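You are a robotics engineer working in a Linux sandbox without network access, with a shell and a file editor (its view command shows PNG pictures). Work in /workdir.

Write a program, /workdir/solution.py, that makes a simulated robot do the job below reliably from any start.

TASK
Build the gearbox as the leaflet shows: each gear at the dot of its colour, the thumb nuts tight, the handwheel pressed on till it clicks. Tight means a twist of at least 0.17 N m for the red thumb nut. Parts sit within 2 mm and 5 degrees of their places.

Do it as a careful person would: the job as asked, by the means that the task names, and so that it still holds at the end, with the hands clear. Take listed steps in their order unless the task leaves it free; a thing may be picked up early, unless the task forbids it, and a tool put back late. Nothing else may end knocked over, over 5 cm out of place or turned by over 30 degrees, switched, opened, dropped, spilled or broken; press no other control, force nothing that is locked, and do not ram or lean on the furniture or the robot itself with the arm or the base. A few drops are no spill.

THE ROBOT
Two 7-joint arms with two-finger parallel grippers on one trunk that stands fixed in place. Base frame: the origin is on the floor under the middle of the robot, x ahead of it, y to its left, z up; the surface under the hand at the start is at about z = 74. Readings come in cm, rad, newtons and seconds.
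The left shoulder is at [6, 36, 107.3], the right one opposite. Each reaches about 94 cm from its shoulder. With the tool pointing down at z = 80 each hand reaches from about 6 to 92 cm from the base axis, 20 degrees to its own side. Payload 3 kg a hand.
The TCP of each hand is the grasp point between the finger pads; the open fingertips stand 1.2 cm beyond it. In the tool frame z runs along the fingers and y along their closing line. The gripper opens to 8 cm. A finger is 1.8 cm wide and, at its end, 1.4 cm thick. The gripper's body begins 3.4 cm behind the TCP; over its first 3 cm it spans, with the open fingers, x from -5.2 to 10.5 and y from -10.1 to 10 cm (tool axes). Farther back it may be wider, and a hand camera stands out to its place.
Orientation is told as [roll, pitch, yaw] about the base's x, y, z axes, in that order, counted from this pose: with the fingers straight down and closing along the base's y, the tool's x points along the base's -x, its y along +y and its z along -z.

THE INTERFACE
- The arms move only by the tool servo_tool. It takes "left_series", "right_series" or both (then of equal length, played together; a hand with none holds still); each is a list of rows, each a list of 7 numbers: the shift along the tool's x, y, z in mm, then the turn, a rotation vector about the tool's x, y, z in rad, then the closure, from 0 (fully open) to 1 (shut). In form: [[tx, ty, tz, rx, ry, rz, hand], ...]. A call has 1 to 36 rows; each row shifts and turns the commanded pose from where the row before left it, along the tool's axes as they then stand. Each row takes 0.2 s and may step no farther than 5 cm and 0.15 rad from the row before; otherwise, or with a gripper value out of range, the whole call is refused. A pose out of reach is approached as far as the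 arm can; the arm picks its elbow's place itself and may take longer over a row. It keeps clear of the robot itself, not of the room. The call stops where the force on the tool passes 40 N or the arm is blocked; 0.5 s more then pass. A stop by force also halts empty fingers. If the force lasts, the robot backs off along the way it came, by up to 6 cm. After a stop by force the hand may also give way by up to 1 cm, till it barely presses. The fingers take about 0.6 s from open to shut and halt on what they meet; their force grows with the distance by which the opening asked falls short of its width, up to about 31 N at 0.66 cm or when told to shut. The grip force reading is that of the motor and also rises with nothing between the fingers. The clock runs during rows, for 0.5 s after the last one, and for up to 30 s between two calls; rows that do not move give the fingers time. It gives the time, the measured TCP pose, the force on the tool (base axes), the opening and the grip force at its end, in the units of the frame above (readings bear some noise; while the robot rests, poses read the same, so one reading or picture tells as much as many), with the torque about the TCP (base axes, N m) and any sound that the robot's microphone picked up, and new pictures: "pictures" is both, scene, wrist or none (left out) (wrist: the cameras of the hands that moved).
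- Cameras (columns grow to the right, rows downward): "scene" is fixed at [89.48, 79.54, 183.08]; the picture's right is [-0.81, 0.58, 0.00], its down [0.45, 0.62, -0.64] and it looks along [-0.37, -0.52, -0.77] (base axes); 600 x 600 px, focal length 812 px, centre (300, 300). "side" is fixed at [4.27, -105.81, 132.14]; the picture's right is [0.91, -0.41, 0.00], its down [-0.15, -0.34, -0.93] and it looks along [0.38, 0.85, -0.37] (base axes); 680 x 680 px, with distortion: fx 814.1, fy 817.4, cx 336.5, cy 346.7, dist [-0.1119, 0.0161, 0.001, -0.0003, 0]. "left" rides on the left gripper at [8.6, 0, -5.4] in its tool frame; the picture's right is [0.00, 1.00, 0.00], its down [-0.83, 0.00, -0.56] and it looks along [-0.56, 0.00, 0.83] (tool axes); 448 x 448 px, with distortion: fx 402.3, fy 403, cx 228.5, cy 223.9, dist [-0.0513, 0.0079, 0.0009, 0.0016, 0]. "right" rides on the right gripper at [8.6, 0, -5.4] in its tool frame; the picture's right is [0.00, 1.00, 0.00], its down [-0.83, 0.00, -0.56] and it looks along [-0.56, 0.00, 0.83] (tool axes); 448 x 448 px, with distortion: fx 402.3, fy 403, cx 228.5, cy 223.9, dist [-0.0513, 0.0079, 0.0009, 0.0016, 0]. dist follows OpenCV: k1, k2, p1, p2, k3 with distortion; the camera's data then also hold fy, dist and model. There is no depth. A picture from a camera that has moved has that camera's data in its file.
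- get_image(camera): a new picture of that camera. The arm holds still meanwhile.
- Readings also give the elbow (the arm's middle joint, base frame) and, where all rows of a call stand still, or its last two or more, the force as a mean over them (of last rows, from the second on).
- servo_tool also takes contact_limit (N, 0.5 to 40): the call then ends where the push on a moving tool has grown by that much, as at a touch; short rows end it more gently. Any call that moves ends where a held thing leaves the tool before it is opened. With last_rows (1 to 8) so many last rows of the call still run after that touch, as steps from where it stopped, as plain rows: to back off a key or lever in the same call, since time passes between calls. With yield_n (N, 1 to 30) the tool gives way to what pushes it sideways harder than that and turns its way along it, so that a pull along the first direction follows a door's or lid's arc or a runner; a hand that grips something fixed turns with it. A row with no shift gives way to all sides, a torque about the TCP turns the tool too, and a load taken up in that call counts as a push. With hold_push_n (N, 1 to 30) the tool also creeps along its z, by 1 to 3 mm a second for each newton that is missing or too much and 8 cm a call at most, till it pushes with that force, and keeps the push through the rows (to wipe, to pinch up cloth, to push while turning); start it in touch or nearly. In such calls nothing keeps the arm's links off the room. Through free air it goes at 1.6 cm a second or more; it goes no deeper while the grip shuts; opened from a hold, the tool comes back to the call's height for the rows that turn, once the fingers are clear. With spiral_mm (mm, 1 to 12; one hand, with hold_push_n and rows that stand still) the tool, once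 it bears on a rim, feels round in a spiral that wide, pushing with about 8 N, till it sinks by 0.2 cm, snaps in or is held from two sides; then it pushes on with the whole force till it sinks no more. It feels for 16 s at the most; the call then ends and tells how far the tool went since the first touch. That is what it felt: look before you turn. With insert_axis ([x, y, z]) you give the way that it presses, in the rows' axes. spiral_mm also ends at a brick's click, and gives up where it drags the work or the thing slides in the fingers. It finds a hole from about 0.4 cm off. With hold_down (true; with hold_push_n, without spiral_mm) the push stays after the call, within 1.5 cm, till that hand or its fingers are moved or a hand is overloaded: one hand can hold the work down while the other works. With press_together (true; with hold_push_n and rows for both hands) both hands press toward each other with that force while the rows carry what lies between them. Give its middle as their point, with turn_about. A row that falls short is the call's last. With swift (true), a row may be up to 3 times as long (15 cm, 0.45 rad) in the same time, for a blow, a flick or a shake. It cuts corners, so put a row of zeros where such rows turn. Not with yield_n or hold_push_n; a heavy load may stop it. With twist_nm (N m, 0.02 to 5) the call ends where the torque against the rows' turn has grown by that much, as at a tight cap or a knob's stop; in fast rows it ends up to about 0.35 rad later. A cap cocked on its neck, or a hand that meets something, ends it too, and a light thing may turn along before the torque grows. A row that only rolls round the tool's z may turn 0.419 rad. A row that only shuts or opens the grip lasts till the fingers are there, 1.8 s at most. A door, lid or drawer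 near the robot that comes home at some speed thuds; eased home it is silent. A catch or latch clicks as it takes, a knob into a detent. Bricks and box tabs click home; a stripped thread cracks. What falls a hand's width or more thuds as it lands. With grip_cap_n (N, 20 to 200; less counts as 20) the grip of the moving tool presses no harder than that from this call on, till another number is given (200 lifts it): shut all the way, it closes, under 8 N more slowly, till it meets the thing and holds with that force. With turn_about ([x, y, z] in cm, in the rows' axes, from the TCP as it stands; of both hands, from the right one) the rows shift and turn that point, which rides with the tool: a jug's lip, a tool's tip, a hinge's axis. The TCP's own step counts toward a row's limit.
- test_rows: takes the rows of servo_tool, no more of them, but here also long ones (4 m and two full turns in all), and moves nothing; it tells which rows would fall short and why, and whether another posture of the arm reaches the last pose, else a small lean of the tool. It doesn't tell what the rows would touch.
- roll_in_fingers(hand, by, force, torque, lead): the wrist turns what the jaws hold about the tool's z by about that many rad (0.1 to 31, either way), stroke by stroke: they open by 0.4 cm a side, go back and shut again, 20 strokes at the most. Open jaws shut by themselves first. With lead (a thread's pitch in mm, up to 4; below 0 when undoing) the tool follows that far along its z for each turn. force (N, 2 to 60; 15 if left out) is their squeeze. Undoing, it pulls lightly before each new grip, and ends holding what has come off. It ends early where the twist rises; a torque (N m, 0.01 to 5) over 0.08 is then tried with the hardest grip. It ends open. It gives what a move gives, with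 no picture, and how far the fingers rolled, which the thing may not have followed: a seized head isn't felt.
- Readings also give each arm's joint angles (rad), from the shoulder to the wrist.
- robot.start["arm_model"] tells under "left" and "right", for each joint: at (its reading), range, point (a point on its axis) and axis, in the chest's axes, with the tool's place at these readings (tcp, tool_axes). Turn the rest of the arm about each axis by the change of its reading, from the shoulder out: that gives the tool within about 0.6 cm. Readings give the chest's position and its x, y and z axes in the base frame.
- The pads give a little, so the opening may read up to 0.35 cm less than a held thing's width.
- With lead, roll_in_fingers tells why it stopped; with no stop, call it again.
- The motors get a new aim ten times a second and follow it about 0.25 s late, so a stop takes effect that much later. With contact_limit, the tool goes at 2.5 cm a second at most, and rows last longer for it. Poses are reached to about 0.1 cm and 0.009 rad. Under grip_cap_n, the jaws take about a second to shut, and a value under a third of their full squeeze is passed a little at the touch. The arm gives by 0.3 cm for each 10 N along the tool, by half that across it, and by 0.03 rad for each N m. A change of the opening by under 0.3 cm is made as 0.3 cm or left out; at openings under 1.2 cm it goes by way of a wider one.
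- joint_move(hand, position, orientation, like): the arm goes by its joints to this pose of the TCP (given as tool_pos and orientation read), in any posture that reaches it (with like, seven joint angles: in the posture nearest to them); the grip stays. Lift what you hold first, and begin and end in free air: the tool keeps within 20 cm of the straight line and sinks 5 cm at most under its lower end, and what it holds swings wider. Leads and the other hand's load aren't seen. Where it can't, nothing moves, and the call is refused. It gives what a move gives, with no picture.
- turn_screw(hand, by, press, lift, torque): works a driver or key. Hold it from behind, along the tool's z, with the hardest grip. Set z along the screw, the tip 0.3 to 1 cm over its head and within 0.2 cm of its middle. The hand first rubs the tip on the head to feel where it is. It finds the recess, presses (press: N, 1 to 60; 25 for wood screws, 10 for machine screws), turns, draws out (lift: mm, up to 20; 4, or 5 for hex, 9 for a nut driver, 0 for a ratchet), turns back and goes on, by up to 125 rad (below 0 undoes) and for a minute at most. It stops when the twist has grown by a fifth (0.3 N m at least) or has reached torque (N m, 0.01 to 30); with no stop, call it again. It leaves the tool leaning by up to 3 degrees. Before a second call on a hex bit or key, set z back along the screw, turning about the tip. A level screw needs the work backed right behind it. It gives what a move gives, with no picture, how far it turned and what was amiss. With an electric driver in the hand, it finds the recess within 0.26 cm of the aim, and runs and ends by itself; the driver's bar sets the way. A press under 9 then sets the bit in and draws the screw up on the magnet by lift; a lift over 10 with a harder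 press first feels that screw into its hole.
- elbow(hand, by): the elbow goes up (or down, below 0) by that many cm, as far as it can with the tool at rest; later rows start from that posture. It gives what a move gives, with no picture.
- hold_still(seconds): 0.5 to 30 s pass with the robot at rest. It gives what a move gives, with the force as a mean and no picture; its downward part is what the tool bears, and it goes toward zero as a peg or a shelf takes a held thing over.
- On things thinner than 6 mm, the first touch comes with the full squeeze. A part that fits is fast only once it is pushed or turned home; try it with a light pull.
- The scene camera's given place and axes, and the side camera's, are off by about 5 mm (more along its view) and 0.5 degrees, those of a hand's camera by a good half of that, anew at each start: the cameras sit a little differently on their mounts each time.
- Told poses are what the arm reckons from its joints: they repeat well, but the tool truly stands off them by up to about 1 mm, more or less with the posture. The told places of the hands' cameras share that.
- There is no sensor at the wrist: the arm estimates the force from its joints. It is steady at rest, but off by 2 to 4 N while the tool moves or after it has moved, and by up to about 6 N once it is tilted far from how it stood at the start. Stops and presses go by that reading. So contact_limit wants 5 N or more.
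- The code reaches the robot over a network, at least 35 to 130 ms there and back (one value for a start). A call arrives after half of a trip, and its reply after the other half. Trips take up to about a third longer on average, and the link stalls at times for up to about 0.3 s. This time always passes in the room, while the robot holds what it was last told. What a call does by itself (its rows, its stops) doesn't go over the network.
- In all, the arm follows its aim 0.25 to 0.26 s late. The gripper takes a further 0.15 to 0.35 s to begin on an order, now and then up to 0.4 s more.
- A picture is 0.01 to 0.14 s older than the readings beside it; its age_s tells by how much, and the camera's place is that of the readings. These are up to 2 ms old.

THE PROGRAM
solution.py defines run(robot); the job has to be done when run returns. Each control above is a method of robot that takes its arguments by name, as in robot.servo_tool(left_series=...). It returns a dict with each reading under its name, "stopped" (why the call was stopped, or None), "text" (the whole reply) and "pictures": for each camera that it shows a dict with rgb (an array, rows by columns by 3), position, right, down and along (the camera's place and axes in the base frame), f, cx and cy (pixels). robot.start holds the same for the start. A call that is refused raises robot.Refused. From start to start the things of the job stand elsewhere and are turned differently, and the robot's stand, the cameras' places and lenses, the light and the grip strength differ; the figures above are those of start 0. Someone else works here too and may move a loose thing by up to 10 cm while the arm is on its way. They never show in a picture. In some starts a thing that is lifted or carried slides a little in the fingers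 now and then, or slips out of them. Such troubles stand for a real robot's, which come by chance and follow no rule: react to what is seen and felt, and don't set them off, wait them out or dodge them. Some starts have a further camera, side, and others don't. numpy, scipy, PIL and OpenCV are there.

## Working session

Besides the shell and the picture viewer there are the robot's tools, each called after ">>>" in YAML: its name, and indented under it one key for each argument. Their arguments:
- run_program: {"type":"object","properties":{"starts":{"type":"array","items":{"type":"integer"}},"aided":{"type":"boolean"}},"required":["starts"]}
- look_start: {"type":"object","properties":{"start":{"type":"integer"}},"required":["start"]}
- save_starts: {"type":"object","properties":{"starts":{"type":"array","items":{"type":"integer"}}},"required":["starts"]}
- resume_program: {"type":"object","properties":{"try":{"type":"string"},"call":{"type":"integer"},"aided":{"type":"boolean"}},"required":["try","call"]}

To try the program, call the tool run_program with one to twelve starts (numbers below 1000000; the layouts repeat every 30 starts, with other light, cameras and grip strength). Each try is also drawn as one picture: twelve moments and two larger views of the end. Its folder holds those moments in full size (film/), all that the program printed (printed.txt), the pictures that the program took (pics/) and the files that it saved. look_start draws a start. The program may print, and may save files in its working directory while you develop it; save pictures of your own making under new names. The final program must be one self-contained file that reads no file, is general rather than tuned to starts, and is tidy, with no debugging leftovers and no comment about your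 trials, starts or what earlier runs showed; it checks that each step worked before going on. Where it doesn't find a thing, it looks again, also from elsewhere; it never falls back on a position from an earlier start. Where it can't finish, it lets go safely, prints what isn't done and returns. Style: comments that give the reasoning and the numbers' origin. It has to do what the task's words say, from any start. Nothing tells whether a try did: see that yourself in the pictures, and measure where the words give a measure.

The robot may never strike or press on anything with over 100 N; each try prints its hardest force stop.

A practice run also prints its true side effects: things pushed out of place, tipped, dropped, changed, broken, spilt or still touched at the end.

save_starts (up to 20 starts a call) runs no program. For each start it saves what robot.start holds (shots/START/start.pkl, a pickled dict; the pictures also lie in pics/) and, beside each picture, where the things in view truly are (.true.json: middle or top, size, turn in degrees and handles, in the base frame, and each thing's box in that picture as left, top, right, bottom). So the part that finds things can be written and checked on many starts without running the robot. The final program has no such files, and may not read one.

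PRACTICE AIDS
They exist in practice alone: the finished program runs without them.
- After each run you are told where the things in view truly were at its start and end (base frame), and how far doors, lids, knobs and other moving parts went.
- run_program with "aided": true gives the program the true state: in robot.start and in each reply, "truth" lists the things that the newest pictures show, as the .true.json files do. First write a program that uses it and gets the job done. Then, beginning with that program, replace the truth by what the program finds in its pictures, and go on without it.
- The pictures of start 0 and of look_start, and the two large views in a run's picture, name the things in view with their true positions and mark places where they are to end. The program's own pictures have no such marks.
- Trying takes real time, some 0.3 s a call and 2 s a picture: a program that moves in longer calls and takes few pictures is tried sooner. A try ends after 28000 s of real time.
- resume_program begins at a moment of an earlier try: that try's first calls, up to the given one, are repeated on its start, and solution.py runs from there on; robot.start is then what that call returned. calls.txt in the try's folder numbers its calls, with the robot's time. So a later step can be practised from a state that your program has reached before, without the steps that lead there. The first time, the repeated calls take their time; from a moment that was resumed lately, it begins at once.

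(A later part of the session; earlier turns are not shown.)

>>> run_program:
  starts: [35,39,43,53,54,55,56,58,59,36,40,31]

```text
start 35: the program ran to its end; ended at 786 s after 463 calls; force stops 0; side effects: none; picture: runs/024_start35/film.png
truly, at the start (base frame, cm): gearbox base middle [56.0, 2.3, 77.3], turned -95.0 degrees; orange pinion middle [39.0, 21.2, 76.9], turned 49.0 degrees; yellow double gear middle [66.5, 26.5, 76.4], turned -92.0 degrees; blue output gear middle [56.1, 23.5, 76.3], turned -109.0 degrees; ball bearing middle [46.0, 38.9, 76.4], turned -96.0 degrees; ball bearing middle [45.4, 33.5, 76.4], turned -96.0 degrees; ball bearing middle [44.8, 28.1, 76.4], turned -96.0 degrees; ball bearing middle [40.6, 39.4, 76.4], turned -96.0 degrees; ball bearing middle [40.0, 34.1, 76.4], turned -96.0 degrees; ball bearing middle [39.4, 28.7, 76.4], turned -96.0 degrees; white spacer middle [47.3, -8.2, 75.6], turned -174.0 degrees; white spacer middle [39.4, -8.6, 75.6], turned 154.0 degrees; white spacer middle [67.0, -9.6, 75.6], turned -71.0 degrees; white spacer middle [38.0, -28.8, 75.6], turned -145.0 degrees; teal top plate middle [43.0, 4.7, 75.7], turned -89.0 degrees; red thumb nut middle [54.4, -15.3, 76.1], turned 139.0 degrees
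truly, at the end (base frame, cm): gearbox base middle [56.0, 2.3, 77.3], turned -95.0 degrees; orange pinion middle [56.4, 6.4, 77.6], turned 50.0 degrees; yellow double gear middle [56.0, 2.3, 77.9], turned -107.0 degrees; blue output gear middle [55.7, -1.6, 77.9], turned -74.0 degrees; ball bearing middle [55.7, -1.5, 75.9], turned -176.0 degrees; ball bearing middle [56.3, 6.2, 75.9], turned -147.0 degrees; ball bearing middle [56.0, 2.3, 75.8], turned -148.0 degrees; ball bearing middle [40.6, 39.5, 76.4], turned -96.0 degrees; ball bearing middle [40.0, 34.1, 76.4], turned -96.0 degrees; ball bearing middle [39.4, 28.7, 76.4], turned -96.0 degrees; white spacer middle [47.3, -8.2, 75.6], turned -174.0 degrees; white spacer middle [39.4, -8.6, 75.6], turned 154.0 degrees; white spacer middle [67.0, -9.6, 75.6], turned -71.0 degrees; white spacer middle [38.0, -28.8, 75.6], turned -145.0 degrees; teal top plate middle [43.0, 4.7, 75.7], turned -89.0 degrees; red thumb nut middle [54.4, -15.3, 76.1], turned 139.0 degrees
Trying again: the orange pinion is not in its seat.
Trying again: there is no room to grasp or to push the orange pinion.
Trying again: there is no room to grasp or to push the orange pinion.
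Trying again: there is no room to grasp or to push the orange pinion.
Trying again: there is no room to grasp or to push the orange pinion.
Trying again: there is no room to grasp or to push the orange pinion.
Giving up: the orange pinion did not go in.
Not fitted: orange pinion, spacer, spacer, spacer, spacer, top plate, bearing, bearing, bearing, thumb nut, thumb nut, thumb nut, thumb nut, handwheel.

start 39: the program ran to its end; ended at 1219 s after 616 calls; force stops 0; side effects: none; picture: runs/024_start39/film.png
truly, at the start (base frame, cm): gearbox base middle [62.7, 1.9, 77.3], turned -1.0 degrees; orange pinion middle [74.6, 13.3, 76.9], turned 156.0 degrees; yellow double gear middle [76.0, 39.7, 76.4], turned -26.0 degrees; blue output gear middle [63.3, 22.1, 77.1], turned -87.0 degrees; ball bearing middle [52.2, 38.6, 76.4], turned -82.0 degrees; ball bearing middle [52.9, 33.2, 76.4], turned -82.0 degrees; ball bearing middle [53.6, 27.9, 76.4], turned -82.0 degrees; ball bearing middle [46.8, 37.9, 76.4], turned -82.0 degrees; ball bearing middle [47.6, 32.5, 76.4], turned -82.0 degrees; ball bearing middle [48.3, 27.2, 76.4], turned -82.0 degrees; white spacer middle [36.7, -1.1, 75.6], turned 95.0 degrees; white spacer middle [69.8, -21.4, 75.6], turned 47.0 degrees; white spacer middle [43.9, -27.5, 75.6], turned 3.0 degrees; white spacer middle [40.8, -22.0, 75.6], turned 105.0 degrees; teal top plate middle [44.7, 12.5, 75.7], turned -84.0 degrees; red thumb nut middle [58.7, -15.7, 76.1], turned -90.0 degrees
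truly, at the end (base frame, cm): gearbox base middle [62.7, 1.9, 77.3], turned -1.0 degrees; orange pinion middle [74.6, 13.3, 76.9], turned 156.0 degrees; yellow double gear middle [75.7, 37.3, 76.1], turned -17.0 degrees; blue output gear middle [66.4, 1.7, 78.0], turned -97.0 degrees; ball bearing middle [58.9, 1.9, 75.8], turned -59.0 degrees; ball bearing middle [62.8, 1.9, 75.8], turned -81.0 degrees; ball bearing middle [66.6, 1.9, 75.8], turned -50.0 degrees; ball bearing middle [46.8, 37.9, 76.4], turned -82.0 degrees; ball bearing middle [47.5, 32.5, 76.4], turned -82.0 degrees; ball bearing middle [48.3, 27.2, 76.4], turned -82.0 degrees; white spacer middle [36.7, -1.1, 75.6], turned 95.0 degrees; white spacer middle [69.8, -21.4, 75.6], turned 47.0 degrees; white spacer middle [43.9, -27.5, 75.6], turned 3.0 degrees; white spacer middle [40.8, -22.0, 75.6], turned 105.0 degrees; teal top plate middle [44.7, 12.5, 75.7], turned -84.0 degrees; red thumb nut middle [58.7, -15.7, 76.1], turned -90.0 degrees
Trying again: the yellow gear is not in its seat.
Trying again: the yellow gear can't be brought upright into a hand.
Trying again: the yellow gear can't be brought upright into a hand.
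Trying again: the yellow gear is not where it was seen.
Trying again: the jaws shut to 1.06 cm, which is not the yellow gear.
Trying again: the yellow gear can't be brought upright into a hand.
Giving up: the yellow gear did not go in.
Not fitted: yellow gear, orange pinion, spacer, spacer, spacer, spacer, top plate, bearing, bearing, bearing, thumb nut, thumb nut, thumb nut, thumb nut, handwheel.

start 43: the program ran to its end; ended at 1575 s after 656 calls; force stops 0; side effects: none; picture: runs/024_start43/film.png
truly, at the start (base frame, cm): gearbox base middle [62.7, 1.1, 77.3], turned -88.0 degrees; orange pinion middle [55.5, 19.0, 76.9], turned -141.0 degrees; yellow double gear middle [67.8, 30.7, 77.1], turned -87.0 degrees; blue output gear middle [73.8, 21.1, 76.3], turned -84.0 degrees; ball bearing middle [57.9, 40.8, 76.4], turned -96.0 degrees; ball bearing middle [57.4, 35.5, 76.4], turned -96.0 degrees; ball bearing middle [56.9, 30.1, 76.4], turned -96.0 degrees; ball bearing middle [52.5, 41.4, 76.4], turned -96.0 degrees; ball bearing middle [52.0, 36.0, 76.4], turned -96.0 degrees; ball bearing middle [51.5, 30.6, 76.4], turned -96.0 degrees; white spacer middle [69.2, -32.8, 75.6], turned -107.0 degrees; white spacer middle [76.2, -35.5, 77.0], turned 138.0 degrees; white spacer middle [49.5, -30.1, 75.6], turned -151.0 degrees; white spacer middle [74.3, -5.9, 75.6], turned -134.0 degrees; teal top plate middle [48.2, 1.1, 75.7], turned -88.0 degrees; red thumb nut middle [68.1, -19.5, 74.7], turned 157.0 degrees
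truly, at the end (base frame, cm): gearbox base middle [62.4, 0.8, 77.3], turned -87.0 degrees; orange pinion middle [62.3, 4.6, 78.5], turned -145.0 degrees; yellow double gear middle [62.5, 0.7, 77.9], turned -117.0 degrees; blue output gear middle [62.6, -3.1, 77.9], turned -131.0 degrees; ball bearing middle [62.6, -3.1, 75.8], turned -162.0 degrees; ball bearing middle [62.5, 0.7, 75.8], turned -135.0 degrees; ball bearing middle [62.3, 4.6, 75.8], turned -136.0 degrees; ball bearing middle [62.6, -3.1, 79.7], turned -153.0 degrees; ball bearing middle [62.5, 0.7, 79.7], turned -128.0 degrees; ball bearing middle [62.3, 4.6, 79.8], turned -117.0 degrees; white spacer middle [60.1, -7.2, 77.5], turned -93.0 degrees; white spacer middle [64.8, 8.6, 77.5], turned 174.0 degrees; white spacer middle [65.4, -6.9, 77.5], turned -83.0 degrees; white spacer middle [59.5, 8.4, 77.5], turned -55.0 degrees; teal top plate middle [62.5, 0.7, 79.4], turned -88.0 degrees; red thumb nut middle [60.1, -7.2, 80.5], turned -118.0 degrees
The gearbox is built.

start 53: the program ran to its end; ended at 1894 s after 847 calls; force stops 0; side effects: none; picture: runs/024_start53/film.png
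truly, at the start (base frame, cm): gearbox base middle [52.3, 13.5, 77.3], turned -94.0 degrees; orange pinion middle [54.6, 56.6, 76.9], turned 125.0 degrees; yellow double gear middle [68.3, 42.3, 76.4], turned 172.0 degrees; blue output gear middle [61.7, 33.5, 76.4], turned -30.0 degrees; ball bearing middle [42.0, 45.6, 76.4], turned -104.0 degrees; ball bearing middle [40.6, 40.4, 76.4], turned -104.0 degrees; ball bearing middle [39.3, 35.2, 76.4], turned -104.0 degrees; ball bearing middle [36.7, 47.0, 76.4], turned -104.0 degrees; ball bearing middle [35.4, 41.7, 76.4], turned -104.0 degrees; ball bearing middle [34.0, 36.5, 76.4], turned -104.0 degrees; white spacer middle [38.0, -12.6, 75.6], turned -30.0 degrees; white spacer middle [32.8, -12.7, 75.6], turned -157.0 degrees; white spacer middle [61.1, -8.6, 75.6], turned 120.0 degrees; white spacer middle [39.7, 12.8, 75.6], turned -41.0 degrees; teal top plate middle [30.6, 17.6, 75.7], turned -89.0 degrees; red thumb nut middle [39.3, 2.2, 74.7], turned -84.0 degrees
truly, at the end (base frame, cm): gearbox base middle [51.0, 13.8, 77.3], turned -94.0 degrees; orange pinion middle [51.3, 17.6, 78.5], turned -4.0 degrees; yellow double gear middle [51.0, 13.8, 77.9], turned 71.0 degrees; blue output gear middle [50.7, 9.9, 77.9], turned 51.0 degrees; ball bearing middle [50.7, 9.9, 75.8], turned 169.0 degrees; ball bearing middle [51.0, 13.8, 75.8], turned -157.0 degrees; ball bearing middle [51.3, 17.6, 75.8], turned -148.0 degrees; ball bearing middle [50.7, 9.9, 79.7], turned -151.0 degrees; ball bearing middle [51.0, 13.8, 79.7], turned -154.0 degrees; ball bearing middle [51.3, 17.6, 79.7], turned -107.0 degrees; white spacer middle [47.7, 6.2, 77.5], turned -54.0 degrees; white spacer middle [53.1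, 5.8, 77.5], turned -131.0 degrees; white spacer middle [48.8, 21.8, 77.5], turned 116.0 degrees; white spacer middle [54.3, 21.4, 77.5], turned 94.0 degrees; teal top plate middle [51.0, 13.8, 79.4], turned -94.0 degrees; red thumb nut middle [53.1, 5.8, 80.5], turned -92.0 degrees
Trying again: the yellow gear is not in its seat.
Trying again: the left hand was stopped on its way: stopped (left hand): the held thing left the tool; the commanded pose is now the measured one.
The gearbox is built.

start 54: the program ran to its end; ended at 1833 s after 765 calls; force stops 0; side effects: none; picture: runs/024_start54/film.png
truly, at the start (base frame, cm): gearbox base middle [62.2, 10.0, 77.3], turned -79.0 degrees; orange pinion middle [40.6, 49.9, 76.9], turned -62.0 degrees; yellow double gear middle [71.2, 41.5, 76.4], turned -44.0 degrees; blue output gear middle [59.7, 32.3, 77.1], turned -87.0 degrees; ball bearing middle [50.9, 41.6, 76.4], turned -96.0 degrees; ball bearing middle [50.4, 36.2, 76.4], turned -96.0 degrees; ball bearing middle [49.8, 30.8, 76.4], turned -96.0 degrees; ball bearing middle [45.5, 42.1, 76.4], turned -96.0 degrees; ball bearing middle [45.0, 36.7, 76.4], turned -96.0 degrees; ball bearing middle [44.5, 31.4, 76.4], turned -96.0 degrees; white spacer middle [42.1, -10.9, 75.6], turned 13.0 degrees; white spacer middle [52.7, -27.3, 75.6], turned -44.0 degrees; white spacer middle [71.9, -11.3, 75.6], turned -53.0 degrees; white spacer middle [46.7, -24.0, 75.6], turned -127.0 degrees; teal top plate middle [43.3, 5.5, 75.5], turned 87.0 degrees; red thumb nut middle [62.8, -12.6, 76.1], turned 3.0 degrees
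truly, at the end (base frame, cm): gearbox base middle [62.0, 9.9, 77.3], turned -78.0 degrees; orange pinion middle [61.3, 13.7, 78.5], turned -102.0 degrees; yellow double gear middle [62.0, 9.9, 77.9], turned -96.0 degrees; blue output gear middle [62.8, 6.1, 77.9], turned -83.0 degrees; ball bearing middle [62.8, 6.1, 75.8], turned -161.0 degrees; ball bearing middle [62.0, 9.9, 75.8], turned -112.0 degrees; ball bearing middle [61.2, 13.6, 75.8], turned -145.0 degrees; ball bearing middle [62.9, 6.1, 79.7], turned -123.0 degrees; ball bearing middle [62.1, 9.9, 79.7], turned -127.0 degrees; ball bearing middle [61.3, 13.6, 79.7], turned -106.0 degrees; white spacer middle [66.3, 2.8, 77.5], turned 65.0 degrees; white spacer middle [61.0, 1.7, 77.5], turned -13.0 degrees; white spacer middle [57.7, 16.9, 77.5], turned -60.0 degrees; white spacer middle [63.0, 18.1, 77.5], turned -100.0 degrees; teal top plate middle [62.0, 9.9, 79.4], turned 102.0 degrees; red thumb nut middle [63.0, 18.1, 80.5], turned 31.0 degrees
Trying again: the yellow gear has moved.
Trying again: the yellow gear is not in its seat.
The gearbox is built.

start 55: the program ran to its end; ended at 1709 s after 747 calls; force stops 0; side effects: none; picture: runs/024_start55/film.png
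truly, at the start (base frame, cm): gearbox base middle [61.1, 2.1, 77.3], turned -92.0 degrees; orange pinion middle [51.8, 37.4, 76.9], turned 166.0 degrees; yellow double gear middle [68.0, 27.2, 77.1], turned -90.0 degrees; blue output gear middle [68.0, 18.4, 77.1], turned -90.0 degrees; ball bearing middle [54.4, 29.0, 76.4], turned -108.0 degrees; ball bearing middle [52.7, 23.9, 76.4], turned -108.0 degrees; ball bearing middle [51.1, 18.7, 76.4], turned -108.0 degrees; ball bearing middle [49.2, 30.7, 76.4], turned -108.0 degrees; ball bearing middle [47.6, 25.5, 76.4], turned -108.0 degrees; ball bearing middle [45.9, 20.4, 76.4], turned -108.0 degrees; white spacer middle [38.7, -6.1, 75.6], turned -53.0 degrees; white spacer middle [52.1, -26.9, 75.6], turned -86.0 degrees; white spacer middle [64.1, -20.5, 77.0], turned -38.0 degrees; white spacer middle [67.5, -39.3, 75.6], turned 142.0 degrees; teal top plate middle [46.4, 1.4, 75.7], turned -98.0 degrees; red thumb nut middle [56.5, -14.8, 74.7], turned 10.0 degrees
truly, at the end (base frame, cm): gearbox base middle [61.2, 2.1, 77.3], turned -92.0 degrees; orange pinion middle [61.4, 5.9, 78.5], turned 126.0 degrees; yellow double gear middle [61.2, 2.1, 77.9], turned -109.0 degrees; blue output gear middle [61.0, -1.8, 77.9], turned -112.0 degrees; ball bearing middle [61.0, -1.8, 75.8], turned -157.0 degrees; ball bearing middle [61.4, 5.9, 75.8], turned -153.0 degrees; ball bearing middle [61.2, 2.0, 75.8], turned -136.0 degrees; ball bearing middle [61.1, -1.8, 79.7], turned -132.0 degrees; ball bearing middle [61.2, 2.0, 79.7], turned -123.0 degrees; ball bearing middle [61.4, 5.9, 79.7], turned -105.0 degrees; white spacer middle [63.6, -5.8, 77.5], turned -45.0 degrees; white spacer middle [58.2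, -5.6, 77.5], turned -77.0 degrees; white spacer middle [64.2, 9.7, 77.5], turned -26.0 degrees; white spacer middle [58.8, 9.9, 77.5], turned -137.0 degrees; teal top plate middle [61.2, 2.0, 79.4], turned -92.0 degrees; red thumb nut middle [63.6, -5.8, 80.5], turned 59.0 degrees
Trying again: the left hand was stopped on its way: stopped in row 1 (left hand): the held thing left the tool; the commanded pose is now the measured one.
Trying again: the spacer has slipped out of the fingers.
The gearbox is built.

start 56: the program ran to its end; ended at 1655 s after 715 calls; force stops 0; side effects: none; picture: runs/024_start56/film.png
truly, at the start (base frame, cm): gearbox base middle [58.1, 7.3, 77.3], turned -96.0 degrees; orange pinion middle [65.2, 23.9, 76.9], turned 6.0 degrees; yellow double gear middle [76.5, 31.5, 76.4], turned 123.0 degrees; blue output gear middle [66.9, 37.0, 76.4], turned -55.0 degrees; ball bearing middle [49.7, 35.0, 76.4], turned -99.0 degrees; ball bearing middle [48.9, 29.6, 76.4], turned -99.0 degrees; ball bearing middle [48.1, 24.3, 76.4], turned -99.0 degrees; ball bearing middle [44.4, 35.8, 76.4], turned -99.0 degrees; ball bearing middle [43.6, 30.4, 76.4], turned -99.0 degrees; ball bearing middle [42.8, 25.1, 76.4], turned -99.0 degrees; white spacer middle [39.1, -24.9, 75.6], turned -36.0 degrees; white spacer middle [38.3, -13.0, 75.6], turned -77.0 degrees; white spacer middle [63.9, -16.3, 75.6], turned -149.0 degrees; white spacer middle [33.1, -15.6, 75.6], turned -33.0 degrees; teal top plate middle [37.5, 10.2, 75.7], turned -91.0 degrees; red thumb nut middle [52.8, -9.4, 76.1], turned -90.0 degrees
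truly, at the end (base frame, cm): gearbox base middle [57.9, 7.1, 77.3], turned -95.0 degrees; orange pinion middle [58.3, 10.9, 78.5], turned 4.0 degrees; yellow double gear middle [58.0, 7.1, 77.9], turned 95.0 degrees; blue output gear middle [57.6, 3.2, 77.9], turned -84.0 degrees; ball bearing middle [57.6, 3.2, 75.8], turned -163.0 degrees; ball bearing middle [58.3, 10.9, 75.8], turned -154.0 degrees; ball bearing middle [58.0, 7.1, 75.8], turned -126.0 degrees; ball bearing middle [57.7, 3.2, 79.7], turned -118.0 degrees; ball bearing middle [58.3, 10.9, 79.8], turned -115.0 degrees; ball bearing middle [58.0, 7.1, 79.7], turned -96.0 degrees; white spacer middle [61.2, 14.6, 77.5], turned 12.0 degrees; white spacer middle [54.6, -0.5, 77.5], turned -100.0 degrees; white spacer middle [55.9, 15.1, 77.5], turned -138.0 degrees; white spacer middle [60.0, -0.9, 77.5], turned -5.0 degrees; teal top plate middle [58.0, 7.1, 79.4], turned -95.0 degrees; red thumb nut middle [60.0, -0.9, 80.5], turned -62.0 degrees
Trying again: the right hand was stopped on its way: stopped (right hand): the held thing left the tool; the commanded pose is now the measured one.
The gearbox is built.

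start 58: the program ran to its end; ended at 1737 s after 758 calls; force stops 0; side effects: none; picture: runs/024_start58/film.png
truly, at the start (base frame, cm): gearbox base middle [64.1, 10.7, 77.3], turned -89.0 degrees; orange pinion middle [79.1, 49.9, 76.9], turned 85.0 degrees; yellow double gear middle [67.5, 37.3, 77.1], turned -90.0 degrees; blue output gear middle [77.7, 23.2, 76.4], turned -82.0 degrees; ball bearing middle [56.8, 42.1, 76.4], turned -92.0 degrees; ball bearing middle [56.6, 36.7, 76.4], turned -92.0 degrees; ball bearing middle [56.4, 31.3, 76.4], turned -92.0 degrees; ball bearing middle [51.4, 42.3, 76.4], turned -92.0 degrees; ball bearing middle [51.2, 36.9, 76.4], turned -92.0 degrees; ball bearing middle [51.0, 31.5, 76.4], turned -92.0 degrees; white spacer middle [50.9, -4.3, 75.6], turned -163.0 degrees; white spacer middle [78.0, -8.0, 75.6], turned 3.0 degrees; white spacer middle [73.2, 6.3, 75.6], turned 17.0 degrees; white spacer middle [72.0, -28.0, 75.6], turned 39.0 degrees; teal top plate middle [50.5, 15.1, 75.7], turned -106.0 degrees; red thumb nut middle [67.0, -4.1, 76.1], turned -43.0 degrees
truly, at the end (base frame, cm): gearbox base middle [63.4, 10.5, 77.3], turned -88.0 degrees; orange pinion middle [63.3, 14.3, 78.5], turned 62.0 degrees; yellow double gear middle [63.4, 10.4, 77.9], turned -116.0 degrees; blue output gear middle [63.5, 6.6, 77.9], turned -88.0 degrees; ball bearing middle [63.6, 6.6, 75.8], turned -164.0 degrees; ball bearing middle [63.3, 14.3, 75.8], turned -162.0 degrees; ball bearing middle [63.4, 10.4, 75.8], turned -105.0 degrees; ball bearing middle [63.5, 6.6, 79.7], turned -122.0 degrees; ball bearing middle [63.3, 14.3, 79.8], turned -118.0 degrees; ball bearing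 middle [63.4, 10.4, 79.7], turned -103.0 degrees; white spacer middle [66.4, 2.7, 77.5], turned -135.0 degrees; white spacer middle [60.4, 18.2, 77.5], turned 91.0 degrees; white spacer middle [61.0, 2.6, 77.5], turned 101.0 degrees; white spacer middle [65.9, 18.3, 77.5], turned 59.0 degrees; teal top plate middle [63.4, 10.5, 79.4], turned -88.0 degrees; red thumb nut middle [60.5, 18.2, 80.5], turned 5.0 degrees
Trying again: the left hand was stopped on its way: stopped in row 3 (left hand): the held thing left the tool; the commanded pose is now the measured one.
Trying again: lifting the orange pinion: stopped in row 7 (left hand): the held thing left the tool; the commanded pose is now the measured one.
The gearbox is built.

start 59: the program ran to its end; ended at 1866 s after 793 calls; force stops 0; side effects: none; picture: runs/024_start59/film.png
truly, at the start (base frame, cm): gearbox base middle [63.1, 6.7, 77.3], turned -85.0 degrees; orange pinion middle [76.2, 0.4, 76.9], turned -171.0 degrees; yellow double gear middle [72.8, 34.3, 76.4], turned 16.0 degrees; blue output gear middle [63.3, 26.6, 77.1], turned -86.0 degrees; ball bearing middle [50.4, 34.9, 76.4], turned -86.0 degrees; ball bearing middle [50.8, 29.5, 76.4], turned -86.0 degrees; ball bearing middle [51.2, 24.1, 76.4], turned -86.0 degrees; ball bearing middle [45.0, 34.5, 76.4], turned -86.0 degrees; ball bearing middle [45.4, 29.1, 76.4], turned -86.0 degrees; ball bearing middle [45.9, 23.7, 76.4], turned -86.0 degrees; white spacer middle [46.2, -8.9, 75.6], turned 72.0 degrees; white spacer middle [59.7, -36.4, 75.6], turned 57.0 degrees; white spacer middle [71.5, -21.2, 75.6], turned 11.0 degrees; white spacer middle [69.5, -10.7, 75.6], turned 147.0 degrees; teal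 top plate middle [45.9, 3.7, 75.7], turned -66.0 degrees; red thumb nut middle [60.4, -11.0, 74.7], turned 137.0 degrees
truly, at the end (base frame, cm): gearbox base middle [62.9, 6.4, 77.3], turned -84.0 degrees; orange pinion middle [62.6, 10.3, 78.5], turned 158.0 degrees; yellow double gear middle [62.9, 6.4, 77.9], turned -155.0 degrees; blue output gear middle [63.3, 2.6, 77.9], turned -107.0 degrees; ball bearing middle [63.3, 2.6, 79.7], turned -121.0 degrees; ball bearing middle [62.9, 6.4, 75.8], turned -99.0 degrees; ball bearing middle [63.3, 2.5, 75.8], turned -131.0 degrees; ball bearing middle [62.6, 10.2, 79.7], turned -108.0 degrees; ball bearing middle [62.9, 6.4, 79.7], turned -102.0 degrees; ball bearing middle [62.6, 10.3, 75.8], turned -126.0 degrees; white spacer middle [66.4, -1.1, 77.5], turned 95.0 degrees; white spacer middle [60.9, -1.6, 77.5], turned 81.0 degrees; white spacer middle [64.9, 14.5, 77.5], turned 29.0 degrees; white spacer middle [59.5, 14.0, 77.5], turned -145.0 degrees; teal top plate middle [62.9, 6.4, 79.4], turned -84.0 degrees; red thumb nut middle [61.0, -1.6, 80.5], turned 152.0 degrees
Trying again: the yellow gear has moved.
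Trying again: the orange pinion is not in its seat.
The gearbox is built.

start 36: the program ran to its end; ended at 1582 s after 665 calls; force stops 1, the hardest at 40 N; side effects: none; picture: runs/024_start36/film.png
truly, at the start (base frame, cm): gearbox base middle [57.8, 11.8, 77.3], turned -93.0 degrees; orange pinion middle [45.0, 49.3, 76.9], turned 9.0 degrees; yellow double gear middle [72.4, 43.7, 76.4], turned 155.0 degrees; blue output gear middle [73.3, 12.1, 76.4], turned 176.0 degrees; ball bearing middle [47.2, 38.0, 76.4], turned -97.0 degrees; ball bearing middle [46.5, 32.7, 76.4], turned -97.0 degrees; ball bearing middle [45.9, 27.3, 76.4], turned -97.0 degrees; ball bearing middle [41.8, 38.7, 76.4], turned -97.0 degrees; ball bearing middle [41.2, 33.3, 76.4], turned -97.0 degrees; ball bearing middle [40.5, 28.0, 76.4], turned -97.0 degrees; white spacer middle [72.8, -21.2, 75.6], turned 52.0 degrees; white spacer middle [47.5, -20.6, 75.6], turned 140.0 degrees; white spacer middle [67.6, -16.4, 75.6], turned 162.0 degrees; white spacer middle [57.4, -8.2, 77.0], turned -99.0 degrees; teal top plate middle [42.7, 3.8, 75.7], turned -89.0 degrees; red thumb nut middle [51.4, -9.1, 75.1], turned -93.0 degrees
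truly, at the end (base frame, cm): gearbox base middle [57.6, 11.6, 77.3], turned -93.0 degrees; orange pinion middle [57.9, 15.4, 78.5], turned -31.0 degrees; yellow double gear middle [57.6, 11.5, 77.9], turned 113.0 degrees; blue output gear middle [57.5, 7.7, 77.9], turned 145.0 degrees; ball bearing middle [57.5, 7.7, 75.8], turned -162.0 degrees; ball bearing middle [57.9, 15.4, 75.8], turned -167.0 degrees; ball bearing middle [57.7, 11.6, 75.8], turned -128.0 degrees; ball bearing middle [57.5, 7.7, 79.7], turned -136.0 degrees; ball bearing middle [57.9, 15.4, 79.8], turned -117.0 degrees; ball bearing middle [57.7, 11.6, 79.7], turned -109.0 degrees; white spacer middle [55.3, 19.5, 77.5], turned 131.0 degrees; white spacer middle [54.5, 4.0, 77.5], turned 110.0 degrees; white spacer middle [60.8, 19.2, 77.5], turned 131.0 degrees; white spacer middle [59.9, 3.6, 77.5], turned -87.0 degrees; teal top plate middle [57.7, 11.6, 79.4], turned -93.0 degrees; red thumb nut middle [60.8, 19.2, 80.5], turned 33.0 degrees
The gearbox is built.

start 40: the program ran to its end; ended at 1540 s after 629 calls; force stops 0; side effects: none; picture: runs/024_start40/film.png
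truly, at the start (base frame, cm): gearbox base middle [62.9, 4.7, 77.3], turned 2.0 degrees; orange pinion middle [61.1, 41.6, 76.9], turned 44.0 degrees; yellow double gear middle [59.2, 26.7, 77.1], turned -91.0 degrees; blue output gear middle [68.3, 28.3, 76.4], turned -152.0 degrees; ball bearing middle [48.8, 31.9, 76.4], turned -83.0 degrees; ball bearing middle [49.5, 26.6, 76.4], turned -83.0 degrees; ball bearing middle [50.1, 21.2, 76.4], turned -83.0 degrees; ball bearing middle [43.4, 31.2, 76.4], turned -83.0 degrees; ball bearing middle [44.1, 25.9, 76.4], turned -83.0 degrees; ball bearing middle [44.8, 20.5, 76.4], turned -83.0 degrees; white spacer middle [38.6, -10.0, 75.6], turned 115.0 degrees; white spacer middle [66.1, -42.3, 75.6], turned -27.0 degrees; white spacer middle [43.4, -28.0, 75.6], turned 68.0 degrees; white spacer middle [47.4, -35.5, 75.6], turned 104.0 degrees; teal top plate middle [45.4, -3.1, 75.4], turned -90.0 degrees; red thumb nut middle [60.4, -12.1, 74.7], turned 62.0 degrees
truly, at the end (base frame, cm): gearbox base middle [63.0, 4.5, 77.3], turned 3.0 degrees; orange pinion middle [59.1, 4.3, 78.5], turned -3.0 degrees; yellow double gear middle [63.0, 4.5, 77.9], turned -107.0 degrees; blue output gear middle [66.8, 4.7, 77.9], turned -169.0 degrees; ball bearing middle [59.1, 4.3, 75.8], turned -57.0 degrees; ball bearing middle [63.0, 4.5, 75.8], turned -75.0 degrees; ball bearing middle [66.8, 4.7, 75.8], turned -43.0 degrees; ball bearing middle [59.1, 4.3, 79.8], turned -101.0 degrees; ball bearing middle [63.0, 4.5, 79.7], turned -78.0 degrees; ball bearing middle [66.9, 4.7, 79.7], turned -85.0 degrees; white spacer middle [70.7, 7.6, 77.5], turned -177.0 degrees; white spacer middle [70.9, 2.1, 77.5],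 turned 71.0 degrees; white spacer middle [55.3, 1.4, 77.5], turned 65.0 degrees; white spacer middle [55.1, 6.9, 77.5], turned -131.0 degrees; teal top plate middle [63.0, 4.5, 79.4], turned -177.0 degrees; red thumb nut middle [55.3, 1.4, 80.5], turned 110.0 degrees
The gearbox is built.

start 31: the program ran to its end; ended at 1722 s after 754 calls; force stops 1, the hardest at 40 N; side effects: none; picture: runs/024_start31/film.png
truly, at the start (base frame, cm): gearbox base middle [48.5, -4.7, 77.3], turned -86.0 degrees; orange pinion middle [62.6, -12.0, 76.9], turned 144.0 degrees; yellow double gear middle [50.5, 21.4, 77.1], turned -93.0 degrees; blue output gear middle [59.9, 20.0, 76.4], turned 112.0 degrees; ball bearing middle [36.3, 25.5, 76.4], turned -86.0 degrees; ball bearing middle [36.7, 20.2, 76.4], turned -86.0 degrees; ball bearing middle [37.1, 14.8, 76.4], turned -86.0 degrees; ball bearing middle [30.9, 25.1, 76.4], turned -86.0 degrees; ball bearing middle [31.3, 19.7, 76.4], turned -86.0 degrees; ball bearing middle [31.8, 14.4, 76.4], turned -86.0 degrees; white spacer middle [36.2, -39.3, 75.6], turned 0.0 degrees; white spacer middle [27.5, -9.9, 75.6], turned 172.0 degrees; white spacer middle [59.2, -30.1, 77.0], turned 30.0 degrees; white spacer middle [58.3, -17.1, 75.6], turned 148.0 degrees; teal top plate middle [35.2, -6.0, 75.7], turned -96.0 degrees; red thumb nut middle [43.4, -20.1, 74.7], turned -40.0 degrees
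truly, at the end (base frame, cm): gearbox base middle [48.1, -4.9, 77.3], turned -86.0 degrees; orange pinion middle [47.9, -1.1, 78.5], turned -171.0 degrees; yellow double gear middle [48.1, -4.9, 77.9], turned -116.0 degrees; blue output gear middle [48.4, -8.8, 77.9], turned 79.0 degrees; ball bearing middle [48.2, -4.9, 79.7], turned -118.0 degrees; ball bearing middle [47.9, -1.1, 75.8], turned -76.0 degrees; ball bearing middle [48.1, -4.9, 75.8], turned -112.0 degrees; ball bearing middle [48.4, -8.7, 79.7], turned -132.0 degrees; ball bearing middle [47.9, -1.1, 79.7], turned -139.0 degrees; ball bearing middle [48.4, -8.8, 75.8], turned -82.0 degrees; white spacer middle [44.9, 2.6, 77.5], turned 77.0 degrees; white spacer middle [50.3, 3.0, 77.5], turned 137.0 degrees; white spacer middle [51.4, -12.6, 77.5], turned 110.0 degrees; white spacer middle [45.9, -12.9, 77.5], turned 176.0 degrees; teal top plate middle [48.2, -4.9, 79.4], turned -86.0 degrees; red thumb nut middle [46.0, -12.9, 80.5], turned 19.0 degrees
Trying again: the right hand was stopped on its way: stopped in row 3 (right hand): the held thing left the tool; the commanded pose is now the measured one.
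The gearbox is built.
```

```bash
cd /workdir; cp -r src src_024; for s in 35 39 53 54 59; do echo "== $s"; dev/lg 024_start$s | sed -n '/FILLED 2 /,/FILLED 5 /p' | head -48 | cut -c1-140 | awk '/PRINT/{n++} n<2'; done
```

```text
== 35
[174] FILLED 2 bearing cpu 3
[178] INSPECT left blue gear [56.13 23.57 76.29] lean 21
[186] REGARD [-0.01  0.03  0.74] by [0.01 0.03 0.04] [0. 0. 0.] like 0.94
[186] PICKED left blue gear pitch 0 [0.  0.  0.7] 0.64
[190] REGARD [-0.01  0.04  0.75] by [0.   0.01 0.  ] [-0.  0. -0.] like 0.93
[190] TRACK [-0.02 -0.05  0.  ] 0.1
[192] SINK blue gear True [-0.02  0.03 -0.08]
[197] TRACK [-0.01  0.05  0.  ] -0.0
[197] SITS blue gear [ 0.01  -0.029 -0.133] 0.3 0.94 0.76
[197] FILLED 3 blue gear cpu 3
[201] INSPECT left yellow gear [66.49 26.61 76.29] lean 0
[209] REGARD [0.07 0.01 0.6 ] by [ 0.01  0.01 -0.01] [-0.   0.  -0.2] like 0.88
[209] PICKED left yellow gear pitch 0 [0.  0.  0.7] 0.67
[213] REGARD [0.11 0.02 0.93] by [0.04 0.01 0.32] [-0.   0.  -2.4] like 0.92
[213] TRACK [-0.05 -0.    0.  ] 0.0
[217] SINK yellow gear True [ 0.01  0.03 -0.08]
[222] TRACK [0.04 0.02 0.  ] -0.0
[222] SITS yellow gear [ 0.035 -0.032 -0.134] 0.5 0.96 0.91
[222] FILLED 4 yellow gear cpu 2
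[226] INSPECT left orange pinion [39.   21.31 76.92] lean 0
[234] REGARD [-0.04 -0.    0.34] by [-0.   -0.    0.01] [ 0.   0.  -0.6] like 0.92
[234] PICKED left orange pinion pitch 0 [ 0.  -0.   0.3] 0.67
[238] REGARD [-0.04  0.    0.35] by [-0.    0.01  0.01] [-0.  -0.   0.2] like 0.93
[238] TRACK [ 0.06 -0.03  0.  ] -0.0
[246] SINK orange pinion True [-0.25  0.15 -0.05]
[252] TRACK [-0.01  0.    0.  ] 0.0
[252] SITS orange pinion [ 0.098  0.23  -0.509] 0.1 0.47 0.16
[252] PRINT Trying again: the orange pinion is not in its seat.
[289] STOCK [('bearing', 3), ('blue gear', 0), ('yellow gear', 0), ('orange pinion', 1), ('spacer', 4), ('top plate', 1), ('thumb nut', 4), 
[294] INSPECT left orange pinion [56.39  6.41 77.59] lean 61
[294] TRACK [-0.02 -0.06  0.  ] -0.1
== 39
[166] FILLED 2 bearing cpu 2
[170] INSPECT left blue gear [63.29 22.13 77.12] lean 0
[178] REGARD [-0.02  0.04  0.71] by [0.   0.04 0.06] [0.  0.  0.3] like 0.94
[178] PICKED left blue gear pitch 0 [ 0.  -0.   0.7] 0.64
[182] REGARD [-0.02  0.02  0.73] by [-0.   -0.02  0.02] [-0.  -0.  -0.3] like 0.94
[182] TRACK [ 0.04 -0.07  0.  ] 0.0
[187] SINK blue gear True [ 0.04 -0.03 -0.11]
[192] TRACK [0.04 0.03 0.  ] -0.0
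[192] SITS blue gear [-0.059 -0.019  0.01 ] 0.4 0.95 0.84
[192] FILLED 3 blue gear cpu 2
[196] INSPECT left yellow gear [76.03 39.74 76.4 ] lean 0
[204] REGARD [0.04 0.01 0.63] by [-0.01  0.01 -0.  ] [-0.   0.   0.1] like 0.91
[204] PICKED left yellow gear pitch 0 [-0.  -0.   0.7] 0.62
[206] REGARD [ 0.03 -0.01  0.63] by [-0.   -0.01  0.  ] [-0.   0.   0.1] like 0.92
[206] TRACK [-0.06  0.05  0.  ] 0.1
[213] SINK yellow gear True [-0.08 -0.01  0.11]
[219] TRACK [ 0.04 -0.04  0.  ] -0.2
[219] SITS yellow gear [-0.024  0.242 -0.262] 0.4 0.02 0.02
[219] PRINT Trying again: the yellow gear is not in its seat.
[256] STOCK [('bearing', 3), ('blue gear', 0), ('yellow gear', 1), ('orange pinion', 1), ('spacer', 4), ('top plate', 1), ('thumb nut', 4), 
[261] INSPECT left yellow gear [65.28 14.23 76.2 ] lean 147
[267] SHOVED yellow gear [68.77 15.22 76.2 ]
[271] INSPECT left yellow gear [68.84 14.65 76.17] lean 147
[277] SHOVED yellow gear [70.4  16.24 76.17]
[281] INSPECT left yellow gear [70.16 16.29 76.14] lean 147
[287] SHOVED yellow gear [71.7  17.87 76.14]
[291] INSPECT left yellow gear [71.68 17.79 76.11] lean 147
[297] SHOVED yellow gear [72.77 19.76 76.11]
[301] INSPECT left yellow gear [72.55 19.75 76.15] lean 147
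[307] SHOVED yellow gear [73.65 21.75 76.15]
[311] INSPECT left yellow gear [73.64 21.67 76.15] lean 147
[317] SHOVED yellow gear [74.18 23.88 76.15]
== 53
[169] FILLED 2 bearing cpu 2
[173] INSPECT left blue gear [61.71 33.54 76.3 ] lean 0
[181] REGARD [-0.04  0.    0.68] by [ 0.    0.   -0.01] [-0.   0.  -0.3] like 0.94
[181] PICKED left blue gear pitch 0 [-0.  -0.   0.7] 0.65
[185] REGARD [-0.04  0.01  0.72] by [0.   0.   0.03] [0.  0.  0.2] like 0.95
[185] TRACK [-0.02  0.01  0.  ] -0.0
[187] SINK blue gear True [ 0.04 -0.08 -0.09]
[192] TRACK [ 0. -0.  0.] 0.1
[192] SITS blue gear [ 0.015 -0.019 -0.052] 0.1 0.95 0.82
[192] FILLED 3 blue gear cpu 2
[196] INSPECT left yellow gear [68.37 42.28 76.29] lean 0
[204] REGARD [0.08 0.02 0.65] by [ 0.    0.02 -0.04] [-0.   0.  -0.2] like 0.92
[204] PICKED left yellow gear pitch 0 [-0.   0.   0.7] 0.66
[208] REGARD [0.08 0.01 0.65] by [ 0.01 -0.    0.  ] [0. 0. 0.] like 0.92
[208] TRACK [-0.01 -0.02  0.  ] -0.2
[217] SINK yellow gear True [-0.29  0.08  0.17]
[223] TRACK [-0.    0.02  0.  ] 0.1
[223] SITS yellow gear [ 0.396  0.075 -0.447] 0.4 0.44 0.09
[223] PRINT Trying again: the yellow gear is not in its seat.
[269] STOCK [('bearing', 3), ('blue gear', 0), ('yellow gear', 1), ('orange pinion', 1), ('spacer', 4), ('top plate', 0), ('thumb nut', 4), 
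[273] INSPECT left yellow gear [53.   14.95 77.77] lean 41
[273] TRACK [ 0.   -0.01  0.  ] -0.1
[281] REGARD [-0.06  0.01  0.71] by [ 0.01  0.01 -0.02] [-0.   0.   0.1] like 0.90
[281] PICKED left yellow gear pitch 0 [0.  0.  0.7] 0.66
[285] REGARD [-0.05  0.01  0.71] by [ 0.01 -0.    0.  ] [-0.   0.   0.1] like 0.91
[285] TRACK [-0.01  0.03  0.  ] 0.0
[288] SINK yellow gear True [ 0.08  0.   -0.07]
[293] TRACK [ 0.   -0.01  0.  ] 0.1
[293] SITS yellow gear [ 0.016 -0.01  -0.1  ] 0.4 0.97 0.91
[293] FILLED 4 yellow gear cpu 18
[297] INSPECT left orange pinion [54.63 56.56 76.84] lean 0
[305] REGARD [0.01 0.02 0.3 ] by [ 0.    0.02 -0.01] [ 0.   0.  -0.1] like 0.95
[305] PICKED left orange pinion pitch 0 [ 0.  -0.   0.3] 0.75
== 54
[169] FILLED 2 bearing cpu 3
[173] INSPECT left blue gear [59.74 32.35 77.06] lean 0
[181] REGARD [0.03 0.04 0.61] by [ 0.02  0.04 -0.04] [-0.   0.  -0.1] like 0.86
[181] PICKED left blue gear pitch 0 [ 0.  -0.   0.7] 0.61
[185] REGARD [0.05 0.02 0.63] by [ 0.02 -0.03  0.01] [ 0. -0.  0.] like 0.82
[185] TRACK [-0.01  0.    0.  ] 0.0
[187] SINK blue gear True [ 0.03  0.01 -0.08]
[192] TRACK [-0. -0.  0.] 0.1
[192] SITS blue gear [ 0.049 -0.057 -0.15 ] 0.1 0.92 0.65
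[192] FILLED 3 blue gear cpu 2
[196] INSPECT left yellow gear [71.23 41.54 76.37] lean 0
[199] PRINT Trying again: the yellow gear has moved.
[236] STOCK [('bearing', 3), ('blue gear', 0), ('yellow gear', 1), ('orange pinion', 1), ('spacer', 4), ('top plate', 1), ('thumb nut', 4), 
[241] INSPECT left yellow gear [68.15 33.77 75.95] lean 41
[249] REGARD [0.   0.05 0.63] by [-0.    0.05 -0.07] [-0.   0.   0.3] like 0.94
[249] PICKED left yellow gear pitch 0 [0.  0.  0.7] 0.64
[253] REGARD [0.01 0.05 0.63] by [ 0.01  0.   -0.  ] [ 0.  -0.  -0.1] like 0.92
[253] TRACK [0.01 0.01 0.  ] -0.1
[261] SINK yellow gear True [0.61 0.51 0.15]
[267] TRACK [-0.02 -0.02  0.  ] 0.0
[267] SITS yellow gear [-0.008  0.239  0.296] 1.2 0.22 0.04
== 59
[187] FILLED 2 bearing cpu 6
[191] INSPECT left blue gear [63.27 26.61 77.1 ] lean 0
[199] REGARD [ 0.03 -0.02  0.72] by [ 0.01 -0.02 -0.02] [-0.  -0.   0.1] like 0.94
[199] PICKED left blue gear pitch 0 [-0.  -0.   0.7] 0.64
[203] REGARD [ 0.04 -0.02  0.73] by [ 0.01 -0.    0.01] [-0. -0.  0.] like 0.93
[203] TRACK [-0.06 -0.03  0.  ] 0.2
[206] SINK blue gear True [ 0.04  0.04 -0.03]
[211] TRACK [0.05 0.02 0.  ] -0.1
[211] SITS blue gear [ 0.024  0.009 -0.015] 0.1 0.95 0.85
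[211] FILLED 3 blue gear cpu 2
[215] INSPECT left yellow gear [72.82 34.28 76.39] lean 0
[218] PRINT Trying again: the yellow gear has moved.
[255] STOCK [('bearing', 3), ('blue gear', 0), ('yellow gear', 1), ('orange pinion', 1), ('spacer', 4), ('top plate', 1), ('thumb nut', 4), 
[260] INSPECT left yellow gear [77.4  31.32 76.38] lean 139
[266] SHOVED yellow gear [75.88 32.88 76.38]
[270] INSPECT left yellow gear [76.36 32.75 76.01] lean 38
[278] REGARD [0.04 0.02 0.79] by [0.02 0.02 0.06] [ 0.  -0.  -3.4] like 0.88
[278] PICKED left yellow gear pitch 0 [ 0.  -0.   0.7] 0.67
[282] REGARD [ 0.04 -0.01  0.82] by [ 0.   -0.03  0.03] [ 0.  -0.  -0.1] like 0.93
[282] TRACK [0.02 0.01 0.  ] 0.1
[288] SINK yellow gear True [0.03 0.03 0.06]
[294] TRACK [-0.02  0.03  0.  ] -0.1
[294] SITS yellow gear [ 0.071 -0.028 -0.099] 0.7 0.97 0.9
[294] FILLED 4 yellow gear cpu 28
[298] INSPECT left orange pinion [76.12  0.36 76.9 ] lean 0
[306] REGARD [ 0.02 -0.02  0.28] by [-0.01 -0.02 -0.03] [-0. -0.  0.] like 0.96
[306] PICKED left orange pinion pitch 0 [-0.  -0.   0.3] 0.67
[310] REGARD [ 0.02 -0.02  0.28] by [ 0.   -0.   -0.01] [ 0.   0.  -0.2] like 0.95
[310] TRACK [ 0.   -0.05  0.  ] -0.0
[318] SINK orange pinion True [-0.24  0.    0.19]
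[324] TRACK [ 0.01 -0.    0.  ] -0.0
[324] SITS orange pinion [ 0.208  0.247 -0.117] 2.5 0.43 0.13
```

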